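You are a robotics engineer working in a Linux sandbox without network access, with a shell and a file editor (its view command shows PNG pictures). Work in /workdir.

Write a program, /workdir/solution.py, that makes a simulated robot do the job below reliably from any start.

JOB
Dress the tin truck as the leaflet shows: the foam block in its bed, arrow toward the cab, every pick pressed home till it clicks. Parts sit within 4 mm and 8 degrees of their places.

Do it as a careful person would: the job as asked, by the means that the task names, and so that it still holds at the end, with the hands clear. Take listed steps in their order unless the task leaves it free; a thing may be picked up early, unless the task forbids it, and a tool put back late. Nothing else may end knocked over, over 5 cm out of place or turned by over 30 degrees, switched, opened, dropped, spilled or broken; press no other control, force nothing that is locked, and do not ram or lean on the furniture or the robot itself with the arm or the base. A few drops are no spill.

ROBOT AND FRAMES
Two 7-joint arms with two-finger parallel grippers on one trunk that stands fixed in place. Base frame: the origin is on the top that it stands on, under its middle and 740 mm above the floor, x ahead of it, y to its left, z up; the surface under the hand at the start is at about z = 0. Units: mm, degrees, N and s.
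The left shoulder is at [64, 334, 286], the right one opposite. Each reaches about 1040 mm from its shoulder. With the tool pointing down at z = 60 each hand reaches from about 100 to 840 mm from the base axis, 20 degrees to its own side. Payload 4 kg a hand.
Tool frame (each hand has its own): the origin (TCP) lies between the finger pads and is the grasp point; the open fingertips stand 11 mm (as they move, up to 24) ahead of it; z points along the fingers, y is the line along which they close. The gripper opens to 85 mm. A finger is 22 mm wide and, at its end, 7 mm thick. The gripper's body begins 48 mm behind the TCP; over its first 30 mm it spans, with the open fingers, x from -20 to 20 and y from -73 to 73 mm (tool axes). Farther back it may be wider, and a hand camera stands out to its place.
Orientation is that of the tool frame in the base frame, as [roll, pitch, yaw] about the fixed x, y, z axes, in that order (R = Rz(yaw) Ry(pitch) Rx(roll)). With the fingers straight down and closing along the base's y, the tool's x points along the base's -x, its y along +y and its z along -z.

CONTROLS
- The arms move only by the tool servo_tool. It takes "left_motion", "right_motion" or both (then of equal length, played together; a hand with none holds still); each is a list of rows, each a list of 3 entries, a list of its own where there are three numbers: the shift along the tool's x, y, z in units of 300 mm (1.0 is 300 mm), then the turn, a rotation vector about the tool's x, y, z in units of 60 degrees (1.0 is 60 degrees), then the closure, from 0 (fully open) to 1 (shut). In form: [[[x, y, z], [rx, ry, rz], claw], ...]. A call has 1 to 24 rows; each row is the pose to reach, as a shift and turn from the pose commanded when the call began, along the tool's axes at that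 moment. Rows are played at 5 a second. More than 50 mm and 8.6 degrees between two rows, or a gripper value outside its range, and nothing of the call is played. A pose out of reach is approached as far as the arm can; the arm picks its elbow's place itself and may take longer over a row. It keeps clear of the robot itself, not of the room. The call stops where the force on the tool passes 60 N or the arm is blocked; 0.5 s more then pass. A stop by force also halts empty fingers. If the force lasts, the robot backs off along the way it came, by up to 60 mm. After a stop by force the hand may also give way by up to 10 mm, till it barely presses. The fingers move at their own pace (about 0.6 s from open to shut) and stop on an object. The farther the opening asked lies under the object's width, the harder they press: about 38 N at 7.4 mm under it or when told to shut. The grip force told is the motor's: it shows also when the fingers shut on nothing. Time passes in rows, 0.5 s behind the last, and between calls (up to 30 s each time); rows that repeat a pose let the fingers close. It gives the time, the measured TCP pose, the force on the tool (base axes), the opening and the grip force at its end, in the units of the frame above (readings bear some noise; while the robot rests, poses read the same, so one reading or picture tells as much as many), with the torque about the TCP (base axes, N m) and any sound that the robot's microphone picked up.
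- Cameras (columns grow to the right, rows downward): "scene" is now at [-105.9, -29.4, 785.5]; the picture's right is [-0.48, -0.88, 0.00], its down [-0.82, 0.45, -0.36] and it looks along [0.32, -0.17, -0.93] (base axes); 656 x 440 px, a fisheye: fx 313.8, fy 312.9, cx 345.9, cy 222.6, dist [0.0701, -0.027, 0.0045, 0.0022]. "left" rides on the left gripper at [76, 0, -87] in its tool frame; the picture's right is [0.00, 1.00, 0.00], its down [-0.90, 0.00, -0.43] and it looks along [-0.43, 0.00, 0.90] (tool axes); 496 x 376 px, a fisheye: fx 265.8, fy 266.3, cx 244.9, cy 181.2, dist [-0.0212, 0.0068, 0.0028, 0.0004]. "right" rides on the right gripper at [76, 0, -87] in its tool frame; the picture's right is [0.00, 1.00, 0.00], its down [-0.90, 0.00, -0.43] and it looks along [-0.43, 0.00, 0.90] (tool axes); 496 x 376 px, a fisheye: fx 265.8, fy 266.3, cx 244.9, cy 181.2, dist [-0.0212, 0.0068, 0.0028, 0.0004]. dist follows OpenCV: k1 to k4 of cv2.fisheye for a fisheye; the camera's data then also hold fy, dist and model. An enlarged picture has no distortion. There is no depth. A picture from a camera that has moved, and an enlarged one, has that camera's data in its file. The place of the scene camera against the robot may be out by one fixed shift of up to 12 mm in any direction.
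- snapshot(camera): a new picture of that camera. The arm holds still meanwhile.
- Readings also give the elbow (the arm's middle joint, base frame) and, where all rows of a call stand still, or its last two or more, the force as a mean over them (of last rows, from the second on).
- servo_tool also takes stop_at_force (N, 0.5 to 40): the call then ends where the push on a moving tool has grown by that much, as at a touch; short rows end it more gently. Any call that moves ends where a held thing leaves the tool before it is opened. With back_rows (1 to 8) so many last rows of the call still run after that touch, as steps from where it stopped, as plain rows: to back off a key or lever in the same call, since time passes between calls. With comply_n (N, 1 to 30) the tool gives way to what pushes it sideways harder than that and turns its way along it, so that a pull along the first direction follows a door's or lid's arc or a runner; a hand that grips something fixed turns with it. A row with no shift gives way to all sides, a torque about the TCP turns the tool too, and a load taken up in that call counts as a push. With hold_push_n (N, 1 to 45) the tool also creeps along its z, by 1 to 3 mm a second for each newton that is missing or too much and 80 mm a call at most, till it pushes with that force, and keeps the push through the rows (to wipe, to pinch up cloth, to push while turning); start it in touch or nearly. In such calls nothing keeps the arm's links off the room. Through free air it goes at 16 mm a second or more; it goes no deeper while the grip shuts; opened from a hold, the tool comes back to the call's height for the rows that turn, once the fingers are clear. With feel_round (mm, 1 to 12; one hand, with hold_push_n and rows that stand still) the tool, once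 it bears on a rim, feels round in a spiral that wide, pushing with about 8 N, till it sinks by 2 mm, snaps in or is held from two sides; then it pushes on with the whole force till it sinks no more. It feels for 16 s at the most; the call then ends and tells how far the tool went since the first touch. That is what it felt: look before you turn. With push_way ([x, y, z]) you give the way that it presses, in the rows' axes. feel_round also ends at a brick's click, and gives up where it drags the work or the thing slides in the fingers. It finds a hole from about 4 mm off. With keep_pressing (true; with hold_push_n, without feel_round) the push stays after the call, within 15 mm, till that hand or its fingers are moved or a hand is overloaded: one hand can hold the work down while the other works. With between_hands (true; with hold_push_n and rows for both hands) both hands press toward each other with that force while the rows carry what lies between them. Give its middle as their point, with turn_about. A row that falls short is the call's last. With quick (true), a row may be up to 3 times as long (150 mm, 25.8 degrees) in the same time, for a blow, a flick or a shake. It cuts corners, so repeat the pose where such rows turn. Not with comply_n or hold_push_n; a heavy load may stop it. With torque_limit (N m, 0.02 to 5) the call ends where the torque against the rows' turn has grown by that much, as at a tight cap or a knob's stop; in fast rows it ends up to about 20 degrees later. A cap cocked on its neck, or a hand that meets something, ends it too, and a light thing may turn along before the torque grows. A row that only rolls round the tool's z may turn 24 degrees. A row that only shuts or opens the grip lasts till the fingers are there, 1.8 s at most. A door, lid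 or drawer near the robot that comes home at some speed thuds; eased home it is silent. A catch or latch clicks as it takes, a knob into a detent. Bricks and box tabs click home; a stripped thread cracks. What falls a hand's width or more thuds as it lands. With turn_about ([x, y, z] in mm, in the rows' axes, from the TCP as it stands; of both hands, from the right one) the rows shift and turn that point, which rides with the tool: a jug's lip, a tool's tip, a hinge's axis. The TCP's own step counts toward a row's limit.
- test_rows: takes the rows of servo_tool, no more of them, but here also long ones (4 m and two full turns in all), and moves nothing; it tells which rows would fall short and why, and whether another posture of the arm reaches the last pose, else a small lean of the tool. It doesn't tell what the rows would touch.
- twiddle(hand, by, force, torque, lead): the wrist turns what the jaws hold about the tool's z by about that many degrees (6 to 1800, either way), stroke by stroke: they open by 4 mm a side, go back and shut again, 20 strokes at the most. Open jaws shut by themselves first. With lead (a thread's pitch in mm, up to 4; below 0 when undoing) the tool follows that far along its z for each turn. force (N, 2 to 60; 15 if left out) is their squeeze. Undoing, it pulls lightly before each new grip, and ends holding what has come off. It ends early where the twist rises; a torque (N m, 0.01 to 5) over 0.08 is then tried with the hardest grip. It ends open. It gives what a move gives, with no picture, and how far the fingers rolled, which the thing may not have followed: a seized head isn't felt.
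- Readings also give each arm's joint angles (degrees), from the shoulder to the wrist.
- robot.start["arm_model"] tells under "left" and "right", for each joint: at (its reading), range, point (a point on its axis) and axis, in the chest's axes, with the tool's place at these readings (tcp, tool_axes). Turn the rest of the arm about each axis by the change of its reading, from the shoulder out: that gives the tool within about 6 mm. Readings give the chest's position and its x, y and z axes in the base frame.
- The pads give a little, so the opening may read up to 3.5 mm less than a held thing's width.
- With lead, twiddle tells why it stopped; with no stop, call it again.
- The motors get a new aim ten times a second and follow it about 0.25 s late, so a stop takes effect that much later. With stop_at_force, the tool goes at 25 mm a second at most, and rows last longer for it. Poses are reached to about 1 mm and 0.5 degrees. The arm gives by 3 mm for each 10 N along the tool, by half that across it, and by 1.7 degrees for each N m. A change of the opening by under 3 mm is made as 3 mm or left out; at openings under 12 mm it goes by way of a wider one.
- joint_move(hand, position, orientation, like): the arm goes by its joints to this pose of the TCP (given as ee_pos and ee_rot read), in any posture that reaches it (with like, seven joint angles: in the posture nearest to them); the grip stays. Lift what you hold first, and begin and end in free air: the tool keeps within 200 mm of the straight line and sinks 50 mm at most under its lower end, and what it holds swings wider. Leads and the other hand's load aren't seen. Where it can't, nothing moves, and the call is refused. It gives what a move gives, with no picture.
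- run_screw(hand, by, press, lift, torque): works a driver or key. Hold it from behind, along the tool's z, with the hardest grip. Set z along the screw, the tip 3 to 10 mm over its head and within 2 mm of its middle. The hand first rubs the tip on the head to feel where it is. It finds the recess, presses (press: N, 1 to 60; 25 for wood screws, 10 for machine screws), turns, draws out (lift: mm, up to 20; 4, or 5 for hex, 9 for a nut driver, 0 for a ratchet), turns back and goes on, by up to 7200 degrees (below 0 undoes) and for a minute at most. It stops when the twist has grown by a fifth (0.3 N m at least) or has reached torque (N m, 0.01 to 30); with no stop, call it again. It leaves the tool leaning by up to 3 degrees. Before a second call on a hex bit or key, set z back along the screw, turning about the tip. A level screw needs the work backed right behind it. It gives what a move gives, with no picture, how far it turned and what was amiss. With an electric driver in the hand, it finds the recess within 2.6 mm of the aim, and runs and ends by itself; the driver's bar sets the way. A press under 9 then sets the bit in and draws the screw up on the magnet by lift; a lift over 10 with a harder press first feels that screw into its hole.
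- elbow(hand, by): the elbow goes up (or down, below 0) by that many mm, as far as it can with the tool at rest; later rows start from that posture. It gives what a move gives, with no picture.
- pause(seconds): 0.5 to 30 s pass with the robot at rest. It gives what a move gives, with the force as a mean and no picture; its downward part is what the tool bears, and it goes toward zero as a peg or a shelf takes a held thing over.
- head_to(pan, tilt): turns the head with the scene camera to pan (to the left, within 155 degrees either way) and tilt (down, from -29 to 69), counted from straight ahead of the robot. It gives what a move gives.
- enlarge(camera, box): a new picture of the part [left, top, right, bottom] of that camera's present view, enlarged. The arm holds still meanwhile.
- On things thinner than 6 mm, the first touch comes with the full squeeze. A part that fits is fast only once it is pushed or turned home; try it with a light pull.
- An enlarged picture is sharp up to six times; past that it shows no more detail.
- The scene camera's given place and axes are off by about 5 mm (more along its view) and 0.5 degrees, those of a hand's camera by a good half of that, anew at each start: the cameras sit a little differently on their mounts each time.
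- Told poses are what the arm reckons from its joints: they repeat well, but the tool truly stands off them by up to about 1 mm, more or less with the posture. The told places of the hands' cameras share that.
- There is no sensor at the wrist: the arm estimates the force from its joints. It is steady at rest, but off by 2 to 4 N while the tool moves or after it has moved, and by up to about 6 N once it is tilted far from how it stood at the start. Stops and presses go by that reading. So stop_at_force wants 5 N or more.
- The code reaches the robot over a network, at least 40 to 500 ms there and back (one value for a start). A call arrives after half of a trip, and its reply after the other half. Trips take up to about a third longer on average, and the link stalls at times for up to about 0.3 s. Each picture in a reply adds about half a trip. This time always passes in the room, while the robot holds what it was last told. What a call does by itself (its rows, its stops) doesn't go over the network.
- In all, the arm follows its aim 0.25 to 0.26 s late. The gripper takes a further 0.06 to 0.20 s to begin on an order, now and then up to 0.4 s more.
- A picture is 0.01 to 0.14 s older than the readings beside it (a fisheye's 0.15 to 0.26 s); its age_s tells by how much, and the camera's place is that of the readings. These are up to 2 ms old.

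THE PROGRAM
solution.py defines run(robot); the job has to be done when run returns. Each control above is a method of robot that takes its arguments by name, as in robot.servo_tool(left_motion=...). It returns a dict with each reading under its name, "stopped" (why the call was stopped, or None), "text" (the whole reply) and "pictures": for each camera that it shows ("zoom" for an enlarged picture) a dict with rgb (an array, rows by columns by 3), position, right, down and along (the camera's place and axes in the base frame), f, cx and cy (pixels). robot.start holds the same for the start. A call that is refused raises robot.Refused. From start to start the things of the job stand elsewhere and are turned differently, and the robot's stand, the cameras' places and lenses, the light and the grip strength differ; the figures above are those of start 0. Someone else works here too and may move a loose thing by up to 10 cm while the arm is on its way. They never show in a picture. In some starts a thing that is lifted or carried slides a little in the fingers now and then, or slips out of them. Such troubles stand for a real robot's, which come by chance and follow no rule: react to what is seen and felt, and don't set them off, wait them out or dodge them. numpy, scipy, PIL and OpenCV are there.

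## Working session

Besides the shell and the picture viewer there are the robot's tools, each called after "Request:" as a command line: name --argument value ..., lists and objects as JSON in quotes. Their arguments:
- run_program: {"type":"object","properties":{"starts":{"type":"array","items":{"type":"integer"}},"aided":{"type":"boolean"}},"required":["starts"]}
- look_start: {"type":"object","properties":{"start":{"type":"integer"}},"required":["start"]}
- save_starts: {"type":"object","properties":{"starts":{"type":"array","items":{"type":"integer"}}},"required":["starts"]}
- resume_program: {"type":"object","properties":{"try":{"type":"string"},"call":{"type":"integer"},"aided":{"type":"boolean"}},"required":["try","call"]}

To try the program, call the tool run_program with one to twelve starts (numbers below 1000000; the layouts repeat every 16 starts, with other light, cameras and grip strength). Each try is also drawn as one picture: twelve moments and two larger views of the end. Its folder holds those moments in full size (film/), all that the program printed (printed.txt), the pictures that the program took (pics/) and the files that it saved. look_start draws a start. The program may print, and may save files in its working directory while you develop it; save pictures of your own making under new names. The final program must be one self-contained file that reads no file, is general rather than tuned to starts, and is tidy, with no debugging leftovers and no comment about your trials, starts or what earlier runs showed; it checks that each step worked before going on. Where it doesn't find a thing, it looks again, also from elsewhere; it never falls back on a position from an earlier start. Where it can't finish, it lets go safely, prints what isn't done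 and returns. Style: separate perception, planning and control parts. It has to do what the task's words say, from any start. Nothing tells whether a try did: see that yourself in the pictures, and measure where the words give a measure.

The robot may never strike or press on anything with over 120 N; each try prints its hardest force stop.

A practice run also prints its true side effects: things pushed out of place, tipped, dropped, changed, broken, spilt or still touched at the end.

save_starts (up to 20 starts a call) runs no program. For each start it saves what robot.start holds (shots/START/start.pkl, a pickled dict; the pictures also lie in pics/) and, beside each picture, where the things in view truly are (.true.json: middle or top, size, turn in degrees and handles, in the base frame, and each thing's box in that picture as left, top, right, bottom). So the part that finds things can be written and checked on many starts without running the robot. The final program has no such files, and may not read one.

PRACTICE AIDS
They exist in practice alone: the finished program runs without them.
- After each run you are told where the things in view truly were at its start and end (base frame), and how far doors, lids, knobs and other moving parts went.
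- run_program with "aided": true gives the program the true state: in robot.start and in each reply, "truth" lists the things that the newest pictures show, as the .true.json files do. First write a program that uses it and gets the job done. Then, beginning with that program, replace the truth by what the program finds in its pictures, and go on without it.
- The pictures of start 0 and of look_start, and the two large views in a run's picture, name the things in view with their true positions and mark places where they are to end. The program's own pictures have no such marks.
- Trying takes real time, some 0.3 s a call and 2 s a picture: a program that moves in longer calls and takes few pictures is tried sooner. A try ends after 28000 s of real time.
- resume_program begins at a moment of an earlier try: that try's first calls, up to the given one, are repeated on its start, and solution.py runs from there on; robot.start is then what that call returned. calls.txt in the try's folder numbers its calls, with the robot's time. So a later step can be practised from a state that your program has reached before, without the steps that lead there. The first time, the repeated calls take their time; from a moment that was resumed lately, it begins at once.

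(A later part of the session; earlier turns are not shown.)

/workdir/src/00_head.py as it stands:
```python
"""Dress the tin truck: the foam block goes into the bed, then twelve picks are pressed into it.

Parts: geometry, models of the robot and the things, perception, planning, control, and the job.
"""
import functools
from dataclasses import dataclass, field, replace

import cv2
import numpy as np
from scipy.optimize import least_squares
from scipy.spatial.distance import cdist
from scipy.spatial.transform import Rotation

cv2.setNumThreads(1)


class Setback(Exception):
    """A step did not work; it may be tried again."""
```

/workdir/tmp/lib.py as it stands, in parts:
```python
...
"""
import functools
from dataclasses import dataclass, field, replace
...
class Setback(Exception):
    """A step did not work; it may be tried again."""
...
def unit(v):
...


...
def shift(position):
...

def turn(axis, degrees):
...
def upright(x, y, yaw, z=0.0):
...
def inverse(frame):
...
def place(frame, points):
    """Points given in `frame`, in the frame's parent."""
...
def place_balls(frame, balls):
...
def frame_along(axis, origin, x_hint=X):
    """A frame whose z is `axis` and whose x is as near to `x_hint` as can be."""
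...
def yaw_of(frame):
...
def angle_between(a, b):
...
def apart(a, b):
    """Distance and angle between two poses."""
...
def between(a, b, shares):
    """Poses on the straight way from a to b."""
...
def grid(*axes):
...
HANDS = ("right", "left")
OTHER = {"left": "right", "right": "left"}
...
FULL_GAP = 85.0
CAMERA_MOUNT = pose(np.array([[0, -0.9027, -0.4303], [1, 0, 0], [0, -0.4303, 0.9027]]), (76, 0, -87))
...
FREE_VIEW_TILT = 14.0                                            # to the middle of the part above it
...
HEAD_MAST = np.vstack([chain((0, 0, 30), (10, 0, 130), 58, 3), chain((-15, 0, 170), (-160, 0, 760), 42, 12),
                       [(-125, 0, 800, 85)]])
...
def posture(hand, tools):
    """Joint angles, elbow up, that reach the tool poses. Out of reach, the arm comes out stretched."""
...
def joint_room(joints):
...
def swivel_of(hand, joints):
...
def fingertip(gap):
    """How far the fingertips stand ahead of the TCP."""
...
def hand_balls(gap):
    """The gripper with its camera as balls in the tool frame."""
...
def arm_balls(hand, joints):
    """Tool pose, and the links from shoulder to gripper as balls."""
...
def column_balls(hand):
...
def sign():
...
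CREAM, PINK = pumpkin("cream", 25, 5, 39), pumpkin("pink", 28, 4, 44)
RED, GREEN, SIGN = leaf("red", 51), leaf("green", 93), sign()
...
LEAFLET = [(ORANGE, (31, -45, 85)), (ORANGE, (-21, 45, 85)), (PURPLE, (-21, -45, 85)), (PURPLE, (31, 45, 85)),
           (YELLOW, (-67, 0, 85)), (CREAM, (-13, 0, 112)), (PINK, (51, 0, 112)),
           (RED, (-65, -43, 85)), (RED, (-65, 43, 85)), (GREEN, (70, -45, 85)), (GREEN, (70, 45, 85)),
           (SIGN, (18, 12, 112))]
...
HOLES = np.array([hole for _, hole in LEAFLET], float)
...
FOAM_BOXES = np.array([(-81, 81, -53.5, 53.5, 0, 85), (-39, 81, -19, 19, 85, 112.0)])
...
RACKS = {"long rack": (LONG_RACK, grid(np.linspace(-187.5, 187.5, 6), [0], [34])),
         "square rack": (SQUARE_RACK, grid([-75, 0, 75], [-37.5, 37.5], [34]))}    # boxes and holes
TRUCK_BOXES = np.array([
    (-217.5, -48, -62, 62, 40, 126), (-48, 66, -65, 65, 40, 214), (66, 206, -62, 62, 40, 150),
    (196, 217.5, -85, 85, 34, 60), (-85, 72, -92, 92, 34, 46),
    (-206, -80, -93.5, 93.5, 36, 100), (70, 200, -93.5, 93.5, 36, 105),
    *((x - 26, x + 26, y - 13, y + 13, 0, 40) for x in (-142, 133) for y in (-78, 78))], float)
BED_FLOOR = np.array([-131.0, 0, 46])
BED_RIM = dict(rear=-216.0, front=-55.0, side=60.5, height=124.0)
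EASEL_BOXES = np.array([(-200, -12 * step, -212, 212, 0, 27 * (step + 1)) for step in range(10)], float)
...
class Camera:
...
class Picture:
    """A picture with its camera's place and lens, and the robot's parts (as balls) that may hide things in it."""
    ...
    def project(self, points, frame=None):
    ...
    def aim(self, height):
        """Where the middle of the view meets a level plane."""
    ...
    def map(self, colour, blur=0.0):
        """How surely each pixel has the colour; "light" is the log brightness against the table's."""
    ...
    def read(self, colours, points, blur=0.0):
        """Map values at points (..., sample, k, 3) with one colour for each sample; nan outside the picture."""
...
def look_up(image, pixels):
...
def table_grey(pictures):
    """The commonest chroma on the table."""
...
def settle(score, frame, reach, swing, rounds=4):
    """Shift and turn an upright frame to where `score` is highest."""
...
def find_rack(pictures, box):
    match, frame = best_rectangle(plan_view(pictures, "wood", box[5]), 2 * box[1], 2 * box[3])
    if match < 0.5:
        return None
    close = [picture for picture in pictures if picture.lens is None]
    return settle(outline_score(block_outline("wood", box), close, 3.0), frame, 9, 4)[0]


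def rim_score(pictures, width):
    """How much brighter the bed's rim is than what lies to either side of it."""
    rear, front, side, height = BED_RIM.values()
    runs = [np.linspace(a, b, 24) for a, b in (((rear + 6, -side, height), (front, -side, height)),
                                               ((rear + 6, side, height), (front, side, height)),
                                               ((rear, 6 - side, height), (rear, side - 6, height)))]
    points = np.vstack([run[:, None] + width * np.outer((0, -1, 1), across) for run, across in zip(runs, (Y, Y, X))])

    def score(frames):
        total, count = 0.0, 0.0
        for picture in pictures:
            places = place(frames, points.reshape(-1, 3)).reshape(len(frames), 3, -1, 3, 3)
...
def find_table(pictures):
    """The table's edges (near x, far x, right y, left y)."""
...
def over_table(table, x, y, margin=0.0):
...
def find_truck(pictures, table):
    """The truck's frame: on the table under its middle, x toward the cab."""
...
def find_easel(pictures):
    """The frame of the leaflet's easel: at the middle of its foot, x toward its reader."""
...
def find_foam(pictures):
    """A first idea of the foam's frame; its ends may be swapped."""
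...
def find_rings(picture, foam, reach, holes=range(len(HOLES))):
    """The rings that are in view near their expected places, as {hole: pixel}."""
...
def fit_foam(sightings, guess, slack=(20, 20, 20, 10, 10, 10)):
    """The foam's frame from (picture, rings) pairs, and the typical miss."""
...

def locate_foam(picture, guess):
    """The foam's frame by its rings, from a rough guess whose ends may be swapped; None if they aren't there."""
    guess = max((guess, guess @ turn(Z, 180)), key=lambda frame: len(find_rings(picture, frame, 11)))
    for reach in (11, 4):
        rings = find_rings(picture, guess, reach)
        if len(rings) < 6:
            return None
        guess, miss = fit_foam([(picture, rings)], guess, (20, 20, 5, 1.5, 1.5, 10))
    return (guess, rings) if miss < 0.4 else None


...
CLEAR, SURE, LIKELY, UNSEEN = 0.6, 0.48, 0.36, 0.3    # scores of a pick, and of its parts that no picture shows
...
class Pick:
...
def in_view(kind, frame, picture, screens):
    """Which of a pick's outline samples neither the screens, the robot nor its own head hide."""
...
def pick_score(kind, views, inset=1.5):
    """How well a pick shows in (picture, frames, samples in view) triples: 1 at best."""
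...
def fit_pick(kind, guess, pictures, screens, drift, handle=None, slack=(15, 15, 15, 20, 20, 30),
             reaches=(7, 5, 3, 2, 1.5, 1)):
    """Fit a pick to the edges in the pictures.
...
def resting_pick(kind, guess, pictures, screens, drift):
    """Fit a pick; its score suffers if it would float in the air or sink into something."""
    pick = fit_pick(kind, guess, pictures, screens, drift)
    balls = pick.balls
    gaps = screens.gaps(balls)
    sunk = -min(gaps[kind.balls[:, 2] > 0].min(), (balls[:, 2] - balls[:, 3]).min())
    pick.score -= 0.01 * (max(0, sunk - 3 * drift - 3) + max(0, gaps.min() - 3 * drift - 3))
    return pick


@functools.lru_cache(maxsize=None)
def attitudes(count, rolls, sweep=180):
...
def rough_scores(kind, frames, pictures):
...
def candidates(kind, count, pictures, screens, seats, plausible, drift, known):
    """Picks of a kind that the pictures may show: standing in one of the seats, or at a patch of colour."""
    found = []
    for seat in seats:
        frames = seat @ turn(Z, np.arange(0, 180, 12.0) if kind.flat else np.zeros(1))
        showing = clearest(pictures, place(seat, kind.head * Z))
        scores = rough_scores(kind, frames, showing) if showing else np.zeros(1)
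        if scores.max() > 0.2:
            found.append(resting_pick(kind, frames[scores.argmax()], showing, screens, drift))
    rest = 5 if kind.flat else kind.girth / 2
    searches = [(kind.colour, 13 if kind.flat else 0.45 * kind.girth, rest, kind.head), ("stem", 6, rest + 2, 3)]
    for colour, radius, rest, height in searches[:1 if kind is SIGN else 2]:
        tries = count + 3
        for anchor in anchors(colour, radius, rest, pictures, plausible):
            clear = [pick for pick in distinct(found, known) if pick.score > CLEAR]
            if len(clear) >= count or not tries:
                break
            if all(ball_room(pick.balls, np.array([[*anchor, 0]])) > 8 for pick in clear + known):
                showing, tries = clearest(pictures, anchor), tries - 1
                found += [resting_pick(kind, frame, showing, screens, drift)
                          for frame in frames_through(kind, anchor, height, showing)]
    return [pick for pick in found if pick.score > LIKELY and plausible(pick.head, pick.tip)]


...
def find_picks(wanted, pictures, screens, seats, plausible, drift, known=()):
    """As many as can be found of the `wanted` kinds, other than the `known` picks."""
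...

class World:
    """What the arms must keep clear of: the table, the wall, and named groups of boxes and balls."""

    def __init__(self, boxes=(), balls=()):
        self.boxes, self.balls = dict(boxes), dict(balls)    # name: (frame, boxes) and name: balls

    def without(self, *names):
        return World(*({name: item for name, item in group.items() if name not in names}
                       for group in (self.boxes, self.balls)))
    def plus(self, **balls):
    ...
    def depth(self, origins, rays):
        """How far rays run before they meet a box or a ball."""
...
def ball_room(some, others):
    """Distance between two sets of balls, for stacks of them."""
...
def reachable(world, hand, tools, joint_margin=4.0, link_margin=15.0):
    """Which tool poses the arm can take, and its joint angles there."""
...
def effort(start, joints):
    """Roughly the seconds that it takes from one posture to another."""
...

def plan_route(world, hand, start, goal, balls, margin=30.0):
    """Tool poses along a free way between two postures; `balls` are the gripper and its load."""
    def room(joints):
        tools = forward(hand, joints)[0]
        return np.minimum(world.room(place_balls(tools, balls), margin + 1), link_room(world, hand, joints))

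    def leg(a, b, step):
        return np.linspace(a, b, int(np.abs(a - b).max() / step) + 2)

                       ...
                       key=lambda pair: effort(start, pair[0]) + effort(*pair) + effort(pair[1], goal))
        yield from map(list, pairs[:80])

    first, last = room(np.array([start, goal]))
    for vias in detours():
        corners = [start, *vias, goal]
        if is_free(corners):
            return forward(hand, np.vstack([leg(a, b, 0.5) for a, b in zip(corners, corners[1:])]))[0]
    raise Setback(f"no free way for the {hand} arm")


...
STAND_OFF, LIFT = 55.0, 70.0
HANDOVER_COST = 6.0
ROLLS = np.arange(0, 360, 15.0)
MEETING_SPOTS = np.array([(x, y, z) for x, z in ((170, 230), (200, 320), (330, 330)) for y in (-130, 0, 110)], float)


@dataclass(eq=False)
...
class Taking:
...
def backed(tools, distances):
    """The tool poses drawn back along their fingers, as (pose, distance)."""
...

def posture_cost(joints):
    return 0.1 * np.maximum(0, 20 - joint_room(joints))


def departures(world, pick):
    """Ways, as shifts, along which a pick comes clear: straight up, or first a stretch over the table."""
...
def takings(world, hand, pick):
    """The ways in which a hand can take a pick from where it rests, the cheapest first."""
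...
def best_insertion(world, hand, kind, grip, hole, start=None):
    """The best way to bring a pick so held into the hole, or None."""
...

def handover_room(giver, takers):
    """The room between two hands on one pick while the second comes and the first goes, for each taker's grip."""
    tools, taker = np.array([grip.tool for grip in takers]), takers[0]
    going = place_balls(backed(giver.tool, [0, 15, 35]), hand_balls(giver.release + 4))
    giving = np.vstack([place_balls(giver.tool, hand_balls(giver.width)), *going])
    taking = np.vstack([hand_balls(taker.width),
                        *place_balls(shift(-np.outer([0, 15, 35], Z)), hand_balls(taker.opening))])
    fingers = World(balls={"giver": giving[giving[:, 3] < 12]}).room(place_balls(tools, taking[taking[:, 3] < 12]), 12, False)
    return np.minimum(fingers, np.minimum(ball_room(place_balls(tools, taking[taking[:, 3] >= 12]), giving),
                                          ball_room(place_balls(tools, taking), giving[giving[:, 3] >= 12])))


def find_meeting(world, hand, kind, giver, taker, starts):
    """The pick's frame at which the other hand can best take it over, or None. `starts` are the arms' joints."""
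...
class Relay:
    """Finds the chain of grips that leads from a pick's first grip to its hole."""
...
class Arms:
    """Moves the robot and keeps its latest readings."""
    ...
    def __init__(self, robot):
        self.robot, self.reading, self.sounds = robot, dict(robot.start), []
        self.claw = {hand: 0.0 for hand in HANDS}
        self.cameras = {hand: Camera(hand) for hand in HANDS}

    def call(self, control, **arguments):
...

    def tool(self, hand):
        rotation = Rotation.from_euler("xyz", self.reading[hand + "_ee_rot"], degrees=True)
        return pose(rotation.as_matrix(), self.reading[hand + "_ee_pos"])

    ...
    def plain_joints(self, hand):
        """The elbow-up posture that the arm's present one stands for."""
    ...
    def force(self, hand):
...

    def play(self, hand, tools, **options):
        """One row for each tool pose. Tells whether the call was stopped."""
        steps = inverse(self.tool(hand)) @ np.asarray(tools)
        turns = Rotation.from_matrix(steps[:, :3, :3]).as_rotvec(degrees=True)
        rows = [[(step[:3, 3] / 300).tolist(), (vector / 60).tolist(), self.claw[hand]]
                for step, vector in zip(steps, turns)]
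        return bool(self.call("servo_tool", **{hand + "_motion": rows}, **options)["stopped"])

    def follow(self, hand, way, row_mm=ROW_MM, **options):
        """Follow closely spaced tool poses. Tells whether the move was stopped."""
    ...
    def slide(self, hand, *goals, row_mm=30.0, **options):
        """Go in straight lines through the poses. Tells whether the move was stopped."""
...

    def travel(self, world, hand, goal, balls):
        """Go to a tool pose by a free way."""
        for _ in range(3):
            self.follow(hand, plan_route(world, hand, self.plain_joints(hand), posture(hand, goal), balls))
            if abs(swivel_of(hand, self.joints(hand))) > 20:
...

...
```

```bash
cd /workdir && cat > src/46_scene.py <<'E'
# =============================================================================
# Perception: what is known about the table
# =============================================================================

BOXES = {"truck": TRUCK_BOXES, "easel": EASEL_BOXES, "foam": FOAM_BOXES,
         **{name: boxes for name, (boxes, _) in RACKS.items()}}
UNSURVEYED = np.array([(-300, 800, -1100, 400, 0, 270.0)])


class Scene:
    """The frames of the large things, the loose picks, and the picks that are home."""

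    def __init__(self):
        self.table, self.frames, self.loose, self.home, self.loaded = None, {}, [], {}, False

    def read_survey(self, pictures):
        """Find the large things; gives the names of those that are still missing."""
        self.table = find_table(pictures)
        found = {"truck": find_truck(pictures, self.table), "foam": find_foam(pictures), "easel": find_easel(pictures),
                 **{name: find_rack(pictures, boxes[0]) for name, (boxes, _) in RACKS.items()}}
        self.frames.update({name: frame for name, frame in found.items() if frame is not None})
        return [name for name in BOXES if name not in self.frames]

    def move_foam(self, foam):
        """Note a new place of the foam; the truck and the picks in the foam go with it."""
        if self.loaded:
            moved = foam @ inverse(self.frames["foam"]) @ self.frames["truck"]
            self.frames["truck"] = upright(*moved[:2, 3], yaw_of(moved))
        self.frames["foam"] = foam

    def hole(self, index):
        return self.frames["foam"] @ shift(HOLES[index])

    def free_holes(self):
        return [index for index in range(len(HOLES)) if index not in self.home]

    def missing(self):
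        """The kinds of the picks that are neither home nor known to lie about."""
        kinds = [LEAFLET[index][0] for index in self.free_holes()]
        for pick in self.loose:
            if pick.kind in kinds:
                kinds.remove(pick.kind)
        return kinds

    def fixtures(self):
        """Everything but the arms and the loose picks."""
        boxes = {name: (frame, BOXES[name]) for name, frame in self.frames.items()}
        balls = {"mast": HEAD_MAST, **{hand + " column": column_balls(hand) for hand in HANDS},
                 **{f"home {index}": place_balls(self.hole(index), kind.balls) for index, kind in self.home.items()}}
        return World(boxes if self.table is not None else {"unsurveyed": (np.eye(4), UNSURVEYED)}, balls)

    def world(self, spared=None):
        loose = {f"loose {k}": pick.balls for k, pick in enumerate(self.loose) if pick is not spared}
        return self.fixtures().plus(**loose)

    def seats(self):
        """The frames of all holes in which a loose pick may stand."""
        racks = [self.frames[name] @ shift(hole) for name, (_, holes) in RACKS.items() if name in self.frames
                 for hole in holes]
        return racks + [self.hole(index) @ shift(5 * Z) for index in self.free_holes() if self.loaded]

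    def plausible(self, point):
        """Whether a part of a loose pick can be there."""
        return (over_table(self.table, *point[:2], -45)
                and self.fixtures().without(*RACKS).room(np.array([[*point, 0]]), table=False) > -3)

    def find(self, kinds, pictures, drift, spared=None):
        known = [pick for pick in self.loose if pick is not spared]
        return find_picks(kinds, pictures, self.fixtures(), self.seats(), self.plausible, drift, known)
E
cat > src/52_views.py <<'E'
# =============================================================================
# Planning: where to look from
# =============================================================================

SURVEY = [("left", 500, -80), ("left", 500, 160), ("left", 210, 150), ("right", 160, -760), ("right", 160, -540),
          ("right", 470, -760), ("right", 470, -540), ("right", 500, -310), ("right", 240, -310), ("right", 150, -90)]
SURVEY_HEIGHT, SURVEY_BOX = 510.0, (130, 0, 360, 230)
PARKING = {"left": np.array([350.0, 270, 420]), "right": np.array([300.0, -620, 420])}


def directions_round(leans, step=30):
    """Unit vectors that lean from the vertical by these angles, to all sides."""
    return np.vstack([(turn(Z, np.arange(0, 360, step if lean else 360.0)) @ turn(Y, lean))[:, :3, 2]
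                      for lean in leans])


def eyes_round(spot, leans, distances, step=30):
    return np.vstack([spot + distance * directions_round(leans, step) for distance in distances])


def looking_poses(spot, eyes):
    """For each eye, the tool poses at all rolls whose camera sees `spot` in the free part of its picture."""
    frames = frame_along(spot - eyes, eyes)[:, None] @ turn(Z, ROLLS)
    return frames @ inverse(CAMERA_MOUNT @ turn(X, FREE_VIEW_TILT))


def best_pose(world, hand, start, tools, costs, balls, margin=25.0):
    """The cheapest of the tool poses that is free and within reach, with its cost; else (None, inf)."""
    tools, costs = tools.reshape(-1, 4, 4), np.broadcast_to(costs, tools.shape[:-2]).ravel()
    joints = posture(hand, tools)
    costs = costs + 0.6 * effort(start, joints) + posture_cost(joints)
    order = [k for k in np.argsort(costs) if np.isfinite(costs[k])]
    order = np.array(order, int)[joint_room(joints[order]) > 8]
    for part in np.array_split(order, len(order) // 60 + 1):
        part = part[reachable(world, hand, tools[part], 8.0, 25.0)[0]]
        part = part[world.room(place_balls(tools[part], balls)) > margin]
        if len(part):
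            return tools[part[0]], costs[part[0]]
    return None, np.inf


def hidden_share(world, eyes, points):
    """For each eye, the share of the points that something hides."""
    offsets = points - eyes[:, None]
    return (world.depth(eyes[:, None], unit(offsets)) < np.linalg.norm(offsets, axis=-1) - 3).mean(1)


def sameness(spot, eyes, earlier, enough):
    """For each eye, from 0 to 1, how much its line of sight repeats one of the earlier eyes'."""
    angles = [angle_between(eyes - spot, eye - spot) for eye in earlier] + [np.full(len(eyes), 90.0)]
    return np.clip(1 - np.min(np.minimum(angles, 180 - np.array(angles)), 0) / enough, 0, 1)


def pick_view_costs(world, pick, eyes, earlier):
    """How badly each eye would show a pick that was seen from the `earlier` ones."""
    kind, sights = pick.kind, unit(pick.middle - eyes)
    stem = place(pick.frame, kind.outline.centre[kind.outline.part == "stem"][::2])
    head = pick.balls[kind.balls[:, 3] > 10]
    costs = (9 * hidden_share(world.plus(head=head) if len(head) else world, eyes, stem)
             + 3 * hidden_share(world, eyes, place(pick.frame, np.outer([kind.head, kind.top], Z)))
             + 9 * sameness(pick.middle, eyes, earlier, 55) + 4 * (sights @ pick.frame[:3, 2]) ** 2
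             + 0.008 * np.linalg.norm(pick.middle - eyes, axis=1))
    if kind.flat:
        costs += 8 * np.maximum(0, 0.6 - np.abs(sights @ pick.frame[:3, 1]))
    return costs


def backdrop_costs(world, table, kind, eyes, stems):
    """For each eye, how badly the stem would stand out from what lies behind it."""
    rays = unit(stems - eyes[:, None])
    alike = World({name: item for name, item in world.boxes.items() if name in (RACKS if kind is SIGN else ["foam"])},
                  {name: item for name, item in world.balls.items() if name.startswith(("home", "loose"))})
    bad = alike.depth(stems, rays) < np.inf
    if kind is SIGN or kind is CREAM:
        ends = stems + rays * (stems[..., 2:] / np.maximum(-rays[..., 2:], 1e-3))
        bad = bad | ~over_table(table, ends[..., 0], ends[..., 1], 10)
    return (5 if kind is not CREAM else 2) * bad.mean(1)


def showing_poses(world, table, kind, grip, frame):
    """Tool poses near an insertion that show the hand's camera both the hole and the stem, with their costs."""
    steps = np.arange(-135, 136, 22.5)
    shifts = grid(steps, steps, kind.foot + np.array([45, 70, 100, 130]))
    frames = shift(shifts) @ frame
    tools = frames @ grip.tool
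    cameras, hole = tools @ CAMERA_MOUNT, frame[:3, 3]
    eyes, local = cameras[:, :3, 3], place(inverse(cameras), hole)
    ring = hole + 7 * directions_round([90], 60) + Z
    in_hand = World(balls={"hand": np.vstack([hand_balls(grip.width), place_balls(inverse(grip.tool), kind.balls)])})
    rays = unit(place(inverse(tools), ring) - CAMERA_MOUNT[:3, 3])
    blocked = (in_hand.depth(CAMERA_MOUNT[:3, 3], rays) < np.inf).mean(1) + hidden_share(world, eyes, ring)
    outside = (np.abs(local[:, :2]) > local[:, 2:] * (0.9, 0.68)).any(1)
    stems = place(frames, np.outer([-kind.foot, -kind.foot / 2, 0], Z))
    return tools, (8 * np.minimum(3 * blocked + outside, 1) + 0.06 * angle_between(eyes - hole, Z)
                   + 0.008 * np.linalg.norm(shifts, axis=1) + backdrop_costs(world, table, kind, eyes, stems))
E
python3 - <<'E'
p='/workdir/src/54_grips.py'; s=open(p).read()
s=s.replace("ROLLS = np.arange(0, 360, 15.0)\n","")
s=s.replace('''def posture_cost(joints):
    return 0.1 * np.maximum(0, 20 - joint_room(joints))


''','')
s=s.replace('''def handover_room(''','''def pressing_poses(kind, hole):
    """Tool poses whose fingertips rest on a round pick that is home, their costs, and the fingers' gap."""
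    gap = 22 if kind in (CREAM, PINK) else 0
    leans = np.array([0.0, -8, 8])
    tools = turn(Z, ROLLS)[:, None] @ turn(Y, leans) @ turn(X, 180)
    return hole @ shift(kind.head * Z) @ tools @ shift((kind.head - kind.top - fingertip(gap)) * Z), np.abs(leans), gap


def handover_room(''')
open(p,'w').write(s)
p='/workdir/src/50_world.py'; s=open(p).read()
s=s.replace('''def plan_route(''','''def posture_cost(joints):
    return 0.1 * np.maximum(0, 20 - joint_room(joints))


def plan_route(''')
s=s.replace('raise Setback(f"no free way for the {hand} arm")','raise NoWay(f"no free way for the {hand} arm")')
s=s.replace('''class World:''','''ROLLS = np.arange(0, 360, 15.0)


class World:''')
open(p,'w').write(s)
p='/workdir/src/00_head.py'; s=open(p).read()
s+='''

class NoWay(Setback):
    """The planner found no way."""
'''
open(p,'w').write(s)
p='/workdir/src/44_picks.py'; s=open(p).read()
s=s.replace("plausible(pick.head, pick.tip)","plausible(pick.head)")
s=s.replace('''    return pick


@functools''','''    if kind is SIGN and not any(shows_lettering(pick.frame, picture) for picture in pictures):
        pick.score -= 0.25
    return pick


def shows_lettering(frame, picture):
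    """Whether the middle of the sign's nearer face is lighter than its black borders."""
    face = 2.5 * np.sign(place(inverse(frame), picture.eye)[1])
    points = place(frame, grid(np.arange(-24, 25), [face], SIGN.head + np.array([-9, 0, 9]))).reshape(-1, 3, 3)
    low, middle, high = look_up(picture.map("light"), picture.project(points)).mean(0)
    return middle - max(low, high) > 0.12


@functools''',1)
open(p,'w').write(s)
p='/workdir/src/60_control.py'; s=open(p).read()
s=s.replace('''        self.cameras = {hand: Camera(hand) for hand in HANDS}
''','''        self.load = {hand: np.zeros((0, 4)) for hand in HANDS}    # what each hand carries, as balls
        self.cameras = {hand: Camera(hand) for hand in HANDS}
        self.lenses = {hand: Picture(robot.start["pictures"][hand], self.cameras[hand], None) for hand in HANDS}
        self.mounts = {hand: inverse(self.tool(hand)) @ self.lenses[hand].told for hand in HANDS}
''')
s=s.replace('''    def play(self''','''    def balls(self, hand):
        """The gripper and its load, in the tool frame."""
        return np.vstack([hand_balls(round(self.gap(hand))), self.load[hand]])

    def body(self, hand, loaded=True):
        """The arm and its gripper, in the base frame."""
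        gripper = self.balls(hand) if loaded else hand_balls(round(self.gap(hand)))
        return np.vstack([arm_balls(hand, self.joints(hand))[1], place_balls(self.tool(hand), gripper)])

    def eye(self, hand):
        return (self.tool(hand) @ self.mounts[hand])[:3, 3]

    def play(self''')
a=s.index('    def travel(')
s=s[:a]+'''    def travel(self, world, hand, goal, row_mm=ROW_MM):
        """Go to a tool pose by a free way."""
        for _ in range(3):
            way = plan_route(world, hand, self.plain_joints(hand), posture(hand, goal), self.balls(hand))
            self.follow(hand, way, row_mm)
            if abs(swivel_of(hand, self.joints(hand))) > 20:
                self.call("elbow", hand=hand, by=200)
            distance, angle = apart(self.tool(hand), goal)
            if distance < 5 and angle < 2:
                return
        raise Setback(f"the {hand} arm did not get to its goal")

    def unwind(self, hand):
        """High above the table, bring an arm that has rolled its upper link over back to the plain posture."""
        if abs(self.joints(hand)[2]) > 45 and self.tool(hand)[2, 3] > 330:
            with contextlib.suppress(Setback):
                self.call("joint_move", hand=hand, position=list(self.reading[hand + "_ee_pos"]),
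                          orientation=list(self.reading[hand + "_ee_rot"]),
                          like=posture(hand, self.tool(hand)).tolist())

    def set_gap(self, hand, gap):
        """Drive the fingers to a gap; tells the gap at which they stop."""
        claw = float(np.clip(1 - gap / FULL_GAP, 0, 1))
        if claw != self.claw[hand]:
            self.claw[hand] = claw
            self.play(hand, [self.tool(hand)] * 2)
        return self.gap(hand)

    def picture(self, hand, box=None):
        """A picture from a hand's camera, or an enlarged part of it."""
        if box is None:
            data = self.call("snapshot", camera=hand)["pictures"][hand]
        else:
            data = self.call("enlarge", camera=hand, box=[int(round(edge)) for edge in box])["pictures"]["zoom"]
        return Picture(data, self.cameras[hand], np.vstack([self.body(side, loaded=False) for side in HANDS]))

    def close_up(self, hand, points, margin):
        """An enlarged picture of some points and a margin round them."""
        lens = self.lenses[hand]
        corners = np.reshape(points, (-1, 1, 3)) + margin * np.vstack([np.eye(3), -np.eye(3)])
        pixels = np.clip(lens.project(corners.reshape(-1, 3), self.tool(hand) @ self.mounts[hand]), 0, lens.size)
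        half = np.clip(np.ptp(pixels, axis=0).max(), 60, lens.size.min()) / 2
        middle = np.clip((pixels.min(0) + pixels.max(0)) / 2, half, lens.size - half)
        return self.picture(hand, [*(middle - half), *(middle + half)])
'''
open(p,'w').write(s)
p='/workdir/src/00_head.py'; s=open(p).read()
s=s.replace("import functools","import contextlib\nimport functools")
open(p,'w').write(s)
E
cat > src/62_moves.py <<'E'
class Pilot:
    """Moves the two arms through the scene, out of each other's way."""

    def __init__(self, arms, scene):
        self.arms, self.scene = arms, scene

    def world(self, hand):
        """What a hand must keep clear of, the other arm included."""
        return self.scene.world().plus(other=self.arms.body(OTHER[hand]))

    def choose(self, hand, tools, costs, world=None, margin=25.0):
        world = self.scene.world() if world is None else world
        return best_pose(world, hand, self.arms.plain_joints(hand), tools, costs, self.arms.balls(hand), margin)

    def park(self, hand):
        tools = shift(PARKING[hand]) @ frame_along(-directions_round([0, 20], 90), 0 * Z)[:, None] @ turn(Z, ROLLS)
        if np.linalg.norm(self.arms.tool(hand)[:3, 3] - PARKING[hand]) > 10:
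            goal, _ = self.choose(hand, tools, 0.0, self.world(hand))
            if goal is None:
                raise NoWay(f"no room to park the {hand} arm")
            self.arms.travel(self.world(hand), hand, goal)
        self.arms.unwind(hand)

    def go(self, hand, goal, later=(), **options):
        """Bring a hand to a pose; the other arm is parked if it is in the way there or at the `later` poses."""
        tools, links = arm_balls(hand, posture(hand, np.array([goal, *later])))
        needed = np.concatenate([links, place_balls(tools, self.arms.balls(hand))], 1)
        if ball_room(needed, self.arms.body(OTHER[hand])).min() > 40:
            with contextlib.suppress(NoWay):
                return self.arms.travel(self.world(hand), hand, goal, **options)
        try:
            self.park(OTHER[hand])
        except NoWay:
            self.park(hand)
            self.park(OTHER[hand])
        self.arms.travel(self.world(hand), hand, goal, **options)

    def face(self, spot, eyes, costs, hands=HANDS):
        """Bring the camera that can do it best to one of the eyes, looking at `spot`; tells its hand."""
        tools, costs = looking_poses(spot, eyes), np.reshape(costs, (len(eyes), -1))
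        hand, (goal, _) = min(((hand, self.choose(hand, tools, costs)) for hand in hands), key=lambda item: item[1][1])
        if goal is None:
            raise NoWay("no place to look from")
        self.go(hand, goal)
        sight = np.linspace(self.arms.eye(hand), spot, 10)
        if ball_room(np.column_stack([sight, np.linspace(0, 110, 10)]), self.arms.body(OTHER[hand])) < 0:
            self.park(OTHER[hand])
        return hand
E
cat > src/70_looking.py <<'E'
# =============================================================================
# The job: looking
# =============================================================================

ROUGH, FINE = 2.5, 0.7    # how far a camera may be off before and after its calibration


class Lookout:
    """Takes the pictures that keep the scene up to date."""

    def __init__(self, arms, scene, pilot):
        self.arms, self.scene, self.pilot = arms, scene, pilot

    def overview(self, spot, hands=HANDS, leans=(0, 10, 20, 30)):
        """A whole and an enlarged picture from high above a spot."""
        eyes = eyes_round(spot, leans, [SURVEY_HEIGHT])
        hand = self.pilot.face(spot, eyes, 0.2 * angle_between(eyes - spot, Z), hands)
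        return [self.arms.picture(hand), self.arms.picture(hand, SURVEY_BOX)]

    def survey(self):
        """Find the large things, looking again from elsewhere while some are missing; gives the pictures."""
        pictures = []
        for offset in (0 * Z, np.array([-70.0, 90, 0])):
            for hand, x, y in SURVEY:
                with contextlib.suppress(Setback):
                    pictures += self.overview(np.array([x, y, 0]) + offset, [hand])
                    self.arms.unwind(hand)
            for camera in self.arms.cameras.values():
                own = [picture for picture in pictures if picture.camera is camera and picture.lens is None]
                camera.grey = table_grey(own) if own else camera.grey
            missing = self.scene.read_survey(pictures)
            if not missing:
                break
        if "truck" in missing or "foam" in missing:
            raise Setback("not found: " + ", ".join(missing))
        return pictures

    def foam_picture(self, hand, margin=22.0):
        return self.arms.close_up(hand, place(self.scene.frames["foam"], HOLES), margin)

    def look_at_foam(self, hands=HANDS):
        """Locate the foam by its rings from above; gives the hand, the picture and the rings."""
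        earlier = []
        for _ in range(3):
            spot = place(self.scene.frames["foam"], 95 * Z)
            eyes = eyes_round(spot, (0, 12, 24), (240, 320))
            hand = self.pilot.face(spot, eyes, 0.15 * angle_between(eyes - spot, Z) + 6 * sameness(spot, eyes, earlier, 20), hands)
            picture = self.foam_picture(hand, 35)
            found = locate_foam(picture, self.scene.frames["foam"], self.scene.free_holes())
            if found:
                self.scene.move_foam(found[0])
                return hand, picture, found[1]
            earlier.append(picture.eye)
            rough = find_foam(self.overview(spot * (1, 1, 0), [hand]))
            if rough is not None and not self.scene.home:
                self.scene.frames["foam"] = shift(self.scene.frames["foam"][2, 3] * Z) @ rough
        raise Setback("the foam's holes are not in sight")

    def calibrate(self, hands):
        """Calibrate the camera of one of the hands on the foam; tells which."""
        hand, *first = self.look_at_foam(hands)
        sightings, turns = [tuple(first)], [self.arms.tool(hand)]
        while len(sightings) < 4 and len(turns) < 7:
            foam = self.scene.frames["foam"]
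            spot = place(foam, 95 * Z)
            eyes = eyes_round(spot, (15, 30, 42), (220, 300))
            turned = np.min([apart(looking_poses(spot, eyes), tool)[1] for tool in turns], 0)
            costs = (12 * hidden_share(self.scene.world(), eyes, place(foam, HOLES + Z))
                     + 6 * sameness(spot, eyes, [picture.eye for picture, _ in sightings], 50))
            self.pilot.face(spot, eyes, costs[:, None] + 0.1 * np.maximum(0, 75 - turned), [hand])
            turns.append(self.arms.tool(hand))
            picture = self.foam_picture(hand)
            rings = find_rings(picture, foam, 10)
            if len(rings) >= 6 and fit_foam([(picture, rings)], foam)[1] < 0.3:
                sightings.append((picture, rings))
        foam, miss = calibrate(sightings, self.scene.frames["foam"])
        if miss > 1.5:
            self.arms.cameras[hand].mount = np.eye(4)
            raise Setback("the views of the foam disagree")
        self.scene.move_foam(foam)
        return hand

    def look_at_bed(self, hand):
        """Measure the truck's frame by the rim of its bed."""
        for _ in range(3):
            truck, pictures = self.scene.frames["truck"], []
            spot = place(truck, BED_FLOOR * (1, 1, 0) + BED_RIM["height"] * Z)
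            for side in (-1, 1):
                eyes = eyes_round(spot, (0, 10, 20), (230,))
                wanted = place(truck, (-15, 70 * side, 220)) + spot - truck[:3, 3]
                self.pilot.face(spot, eyes, 0.05 * np.linalg.norm(eyes - wanted, axis=1), [hand])
                pictures.append(self.arms.close_up(hand, spot + 80 * directions_round([90], 90), 45))
            truck, match = fit_truck(pictures, truck)
            if match > 0.06:
                self.scene.frames["truck"] = truck
                return
            truck = find_truck(sum((self.overview(spot * (1, 1, 0) + y * Y) for y in (0, 200)), []), self.scene.table)
            self.scene.frames["truck"] = self.scene.frames["truck"] if truck is None else truck
        raise Setback("the truck's bed is not in sight")

    def hideouts(self):
        """Spots at which picks escape the view from above, each with the way from which to look and its lean."""
        frames, spots = self.scene.frames, []
        for name, height, places in (("square rack", 90, [(0, 0, 0, 1), (0, 0, 1, -1)]),
                                     ("truck", 20, [(-217, 0, -1, 0), (217, 0, 1, 0)]),
                                     ("long rack", 80, [(-110, 0, -1, 1), (110, 0, 1, 1)]),
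                                     ("truck", 20, [(x, 90 * side, 0, side) for side in (-1, 1) for x in (-110, 110)])):
            spots += [(place(frames[name], (x, y, height)), frames[name][:3, :3] @ unit((dx, dy, 0)))
                      for x, y, dx, dy in places if name in frames]
        return spots

    def look_aslant(self, spot, side):
        eyes = eyes_round(spot, (35, 45, 55), (330, 420), 15)
        wanted = spot + 330 * unit(side + Z)
        costs = 0.08 * angle_between(eyes - spot, wanted - spot) + 8 * hidden_share(self.scene.fixtures(), eyes, spot[None])
        return self.arms.close_up(self.pilot.face(spot, eyes, costs), spot, 150)

    def search(self, kinds, pictures=(), near=None):
        """Look for picks until the kinds are all found: near a spot, from above, and then from the sides."""
        pictures = list(pictures)
        above = [np.array([x, y, 0.0]) for _, x, y in SURVEY] if not pictures else []
        if near is not None:
            above = [near * (1, 1, 0), *sorted(above, key=lambda spot: np.linalg.norm(spot - near))]
        looks = [functools.partial(self.overview, spot) for spot in above]
        looks += [lambda place=place: [self.look_aslant(*place)] for place in self.hideouts()]
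        doubtful = []
        for look in [list] * bool(pictures) + looks:
            with contextlib.suppress(NoWay):
                pictures += look()
            wanted = [kind for kind in self.scene.missing() if kind in kinds]
            found = self.scene.find(wanted, pictures, ROUGH)
            self.scene.loose += [pick for pick in found if pick.score > SURE]
            doubtful = [pick for pick in found if pick.score <= SURE]
            if not any(kind in kinds for kind in self.scene.missing()):
                return
        self.scene.loose += doubtful

    def examine(self, pick):
        """Measure a loose pick from several sides; gives it anew, with the pictures."""
        kind, pictures, hands, best = pick.kind, [], HANDS, pick
        for count in range(1, 6):
            eyes = eyes_round(best.middle, (0, 20, 35, 50, 62), (230, 350))
            costs = pick_view_costs(self.scene.world(pick), best, eyes, [picture.eye for picture in pictures])
            hands = [self.pilot.face(best.middle, eyes, costs, hands)]
            pictures.append(self.arms.close_up(hands[0], place(best.frame, [kind.tip, kind.top * Z]), 50))
            if count == 1:
                continue
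            fits = [resting_pick(kind, best.frame, pictures, self.scene.fixtures(), FINE)]
            if fits[0].score < CLEAR:
                fits += self.scene.find([kind], pictures, FINE, pick)
            fit = max(fits, key=lambda fit: fit.score)
            best = fit if fit.score > LIKELY else best
            if fit.score > (CLEAR if count < 3 else SURE) and fit.spread < 2.5 or fit.score < UNSEEN:
                break
        self.scene.loose.remove(pick)
        if fit.score < LIKELY + 0.04:
            raise Lost(f"the {kind.name} is not where it was seen", pick.middle)
        fit.frame = shift(max(0, (fit.balls[:, 3] - fit.balls[:, 2]).max()) * Z) @ fit.frame
        self.scene.loose.append(fit)
        return fit, pictures

    def pick_picture(self, hand, pick, margin=28.0):
        return self.arms.close_up(hand, place(pick.frame, [pick.kind.tip, pick.kind.top * Z]), margin)

    def follow_foam(self, hand):
        """Correct the foam's frame by the rings that a hand's camera sees from where it is."""
        foam, picture = self.scene.frames["foam"], self.foam_picture(hand, 15)
        for reach in (5, 13):
            rings = find_rings(picture, foam, reach, self.scene.free_holes())
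            if rings:
                foam, miss = fit_foam([(picture, rings)], foam, (4, 4, 0.3, 0.1, 0.1, 0.6))
                if miss < 0.5:
                    self.scene.move_foam(foam)
                    return True
        return False
E
cat > src/72_foam.py <<'E'
# =============================================================================
# The job: the foam block
# =============================================================================

RIDGE_GRIPS = shift(112 * Z) @ turn(Z, np.array([0.0, 180.0])) @ turn(X, 180)
RIDGE_WIDTH, RIDGE_OPENING, RIDGE_SQUEEZE = 38, 62, 22
FOAM_BALLS = np.vstack([grid(np.linspace(-66, 66, 7), np.linspace(-38.5, 38.5, 4), [15, 42, 70], [15]),
                        grid(np.linspace(-24, 66, 5), [0], [95], [18])])


class Loader:
    """Puts the foam into the truck's bed."""

    def __init__(self, arms, scene, pilot, lookout):
        self.arms, self.scene, self.pilot, self.lookout = arms, scene, pilot, lookout

    def bed(self):
        return self.scene.frames["truck"] @ shift(BED_FLOOR)

    def in_bed(self):
        distance, angle = apart(self.scene.frames["foam"], self.bed())
        return distance < 4 and angle < 4

    def choose_grip(self, hand):
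        world, start = self.scene.world().without("foam"), self.arms.plain_joints(hand)
        ends = np.array([self.scene.frames["foam"], self.bed()])
        tools = backed(ends @ RIDGE_GRIPS[:, None], [0, 60, 130])
        good, joints = reachable(world, hand, tools)
        room = world.room(place_balls(tools, hand_balls(RIDGE_OPENING))).min((1, 2))
        costs = (effort(start, joints[:, 0, 2]) + effort(joints[:, 0, 2], joints[:, 1, 2]) + np.maximum(0, 15 - room)
                 + np.where(good.all((1, 2)) & (room > 1), 0, np.inf))
        if not np.isfinite(costs.min()):
            raise NoWay("no way to carry the foam")
        return RIDGE_GRIPS[costs.argmin()]

    def foam_in_view(self, hand, foam, reach):
        """The foam's frame as the hand's camera sees it from near by, or None."""
        picture = self.arms.close_up(hand, place(foam, HOLES), 20)
        rings = find_rings(picture, foam, reach)
        if len(rings) < 5:
            return None
        foam, miss = fit_foam([(picture, rings)], foam)
        return foam if miss < 0.4 else None

    def take(self, hand):
        """Lift the foam by its ridge; gives the tool's pose in the foam's frame."""
        arms, grip = self.arms, self.choose_grip(hand)
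        arms.set_gap(hand, RIDGE_OPENING)
        self.pilot.go(hand, self.scene.frames["foam"] @ grip @ shift(-70 * Z))
        foam = self.foam_in_view(hand, self.scene.frames["foam"], 10)
        if foam is None:
            raise Setback("the foam is not where it was seen")
        if arms.slide(hand, foam @ grip @ shift(-40 * Z)) or arms.slide(hand, foam @ grip, stop_at_force=12):
            arms.slide(hand, foam @ grip @ shift(-70 * Z))
            raise Setback("the hand met something over the foam")
        grip = inverse(foam) @ arms.tool(hand)
        if not RIDGE_SQUEEZE + 1 < arms.set_gap(hand, RIDGE_SQUEEZE) < RIDGE_WIDTH + 3:
            self.let_go(hand)
            raise Setback("the fingers missed the foam's ridge")
        del self.scene.frames["foam"]
        arms.load[hand] = place_balls(inverse(grip), FOAM_BALLS)
        arms.slide(hand, shift(50 * Z) @ arms.tool(hand), row_mm=12)
        return grip

    def let_go(self, hand):
        self.arms.set_gap(hand, RIDGE_OPENING)
        self.arms.load[hand] = np.zeros((0, 4))
        self.arms.slide(hand, shift(70 * Z) @ self.arms.tool(hand))

    def measure_grip(self, hand, grip):
        tool = self.arms.tool(hand)
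        foam = self.foam_in_view(hand, tool @ inverse(grip), 12) if self.arms.gap(hand) > RIDGE_SQUEEZE + 1 else None
        if foam is None:
            raise Setback("the foam has slipped")
        return inverse(foam) @ tool

    def lower(self, hand, grip):
        """Lower the foam into the bed, feeling for the rim."""
        arms, bed = self.arms, self.bed()
        self.pilot.go(hand, bed @ shift((-25, 0, 105)) @ grip, row_mm=30)
        for aside in (0 * X, -2 * X, 2 * X, -3 * Y, 3 * Y):
            grip = self.measure_grip(hand, grip)
            arms.slide(hand, bed @ shift(aside - 4 * X + 100 * Z) @ grip, bed @ shift(aside + 88 * Z) @ grip, row_mm=10)
            if not arms.slide(hand, bed @ shift(aside + 66 * Z) @ grip, row_mm=2, stop_at_force=7):
                arms.slide(hand, bed @ shift(8 * Z) @ grip, row_mm=5, stop_at_force=12)
                arms.slide(hand, bed @ shift(-3 * Z) @ grip, row_mm=2, stop_at_force=7)
                if (arms.tool(hand) @ inverse(grip))[2, 3] < bed[2, 3] + 12:
                    return
            arms.slide(hand, bed @ shift(aside + 100 * Z) @ grip, row_mm=10)
        raise Setback("the foam does not go into the bed")

    def load(self, hand):
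        """One go at it. If that fails, the foam is set down where it was taken."""
        origin = self.scene.frames["foam"]
        grip = self.take(hand)
        try:
            self.lower(hand, grip)
        except Setback:
            if self.arms.gap(hand) > RIDGE_SQUEEZE + 1:
                self.pilot.go(hand, shift(50 * Z) @ origin @ grip, row_mm=30)
                self.arms.slide(hand, shift(-3 * Z) @ origin @ grip, stop_at_force=7)
            raise
        finally:
            self.scene.frames["foam"] = self.arms.tool(hand) @ inverse(grip)
            self.let_go(hand)
E
cat > src/74_planting.py <<'E'
# =============================================================================
# The job: the picks
# =============================================================================

FEELING_OFFSETS = [(0, 0), (2.5, 0), (-2.5, 0), (0, 2.5), (0, -2.5)]


class Planter:
    """Takes picks and presses them into the foam."""

    def __init__(self, arms, scene, pilot, lookout):
        self.arms, self.scene, self.pilot, self.lookout = arms, scene, pilot, lookout
        self.hand = self.kind = self.grip = None    # of the pick that is being carried
        self.failed = []                            # tool poses at which taking a pick went wrong

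    def held(self):
        return Pick(self.kind, self.arms.tool(self.hand) @ inverse(self.grip.tool))

    def hold(self, hand, kind, grip):
        self.hand, self.kind, self.grip = hand, kind, grip
        self.arms.load[hand] = place_balls(inverse(grip.tool), kind.balls)

    def drop_hold(self):
        self.arms.load[self.hand] = np.zeros((0, 4))
        self.hand = self.kind = self.grip = None

    def has(self, hand, grip):
        """Whether the fingers' gap fits the grip."""
        return grip.width - 4.5 < self.arms.gap(hand) < grip.width + 5

    def pinch(self, hand, grip):
        self.arms.set_gap(hand, grip.width - 8)
        return self.has(hand, grip)

    def relay(self, kind, index, spared=None):
        starts = {hand: self.arms.plain_joints(hand) for hand in HANDS}
        return Relay(self.scene.world(spared), kind, self.scene.hole(index), starts)

    def take(self, pick, index):
        """Take up a loose pick in a grip that leads to its hole."""
        arms, kind = self.arms, pick.kind
        pick, pictures = self.lookout.examine(pick)
        options = [option for hand in HANDS for option in takings(self.scene.world(pick), hand, pick)]
        for option in options:
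            tool = pick.frame @ option.grip.tool
            option.cost += 5 * sum(np.dot(apart(tool, bad), (1, 0.6)) < 15 for bad in self.failed)
        _, taking, _ = self.relay(kind, index, pick).best(sorted(options, key=lambda option: option.cost))
        hand, grip, tool = taking.hand, taking.grip, pick.frame @ taking.grip.tool
        self.failed.append(tool)
        arms.set_gap(hand, grip.opening)
        self.pilot.go(hand, tool @ shift(-STAND_OFF * Z), [tool, shift(taking.departure[-1]) @ tool])
        tool = self.aim_again(hand, pick, grip, pictures)
        stopped = arms.slide(hand, tool @ shift(-40 * Z), tool @ shift(-25 * Z), row_mm=15)
        stopped = stopped or arms.slide(hand, tool, row_mm=4, stop_at_force=8)
        if stopped and apart(arms.tool(hand), tool)[0] > 4 or not self.pinch(hand, grip):
            arms.set_gap(hand, grip.opening)
            arms.slide(hand, tool @ shift(-STAND_OFF * Z))
            raise Setback(f"the fingers missed the {kind.name}")
        self.scene.loose.remove(pick)
        self.hold(hand, kind, replace(grip, tool=inverse(pick.frame) @ arms.tool(hand)))
        arms.slide(hand, *(shift(taking.departure) @ arms.tool(hand)), row_mm=5, stop_at_force=15)

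    def aim_again(self, hand, pick, grip, pictures):
        """From just before a pick, check that it is still there and correct the aim."""
        picture, screens = self.lookout.pick_picture(hand, pick), self.scene.fixtures()
        fit = fit_pick(pick.kind, pick.frame, [*pictures, picture], screens, [1.5] * len(pictures) + [0.3],
                       reaches=(4, 2, 1.5, 1))
        view = (picture, fit.frame, in_view(pick.kind, fit.frame, picture, screens))
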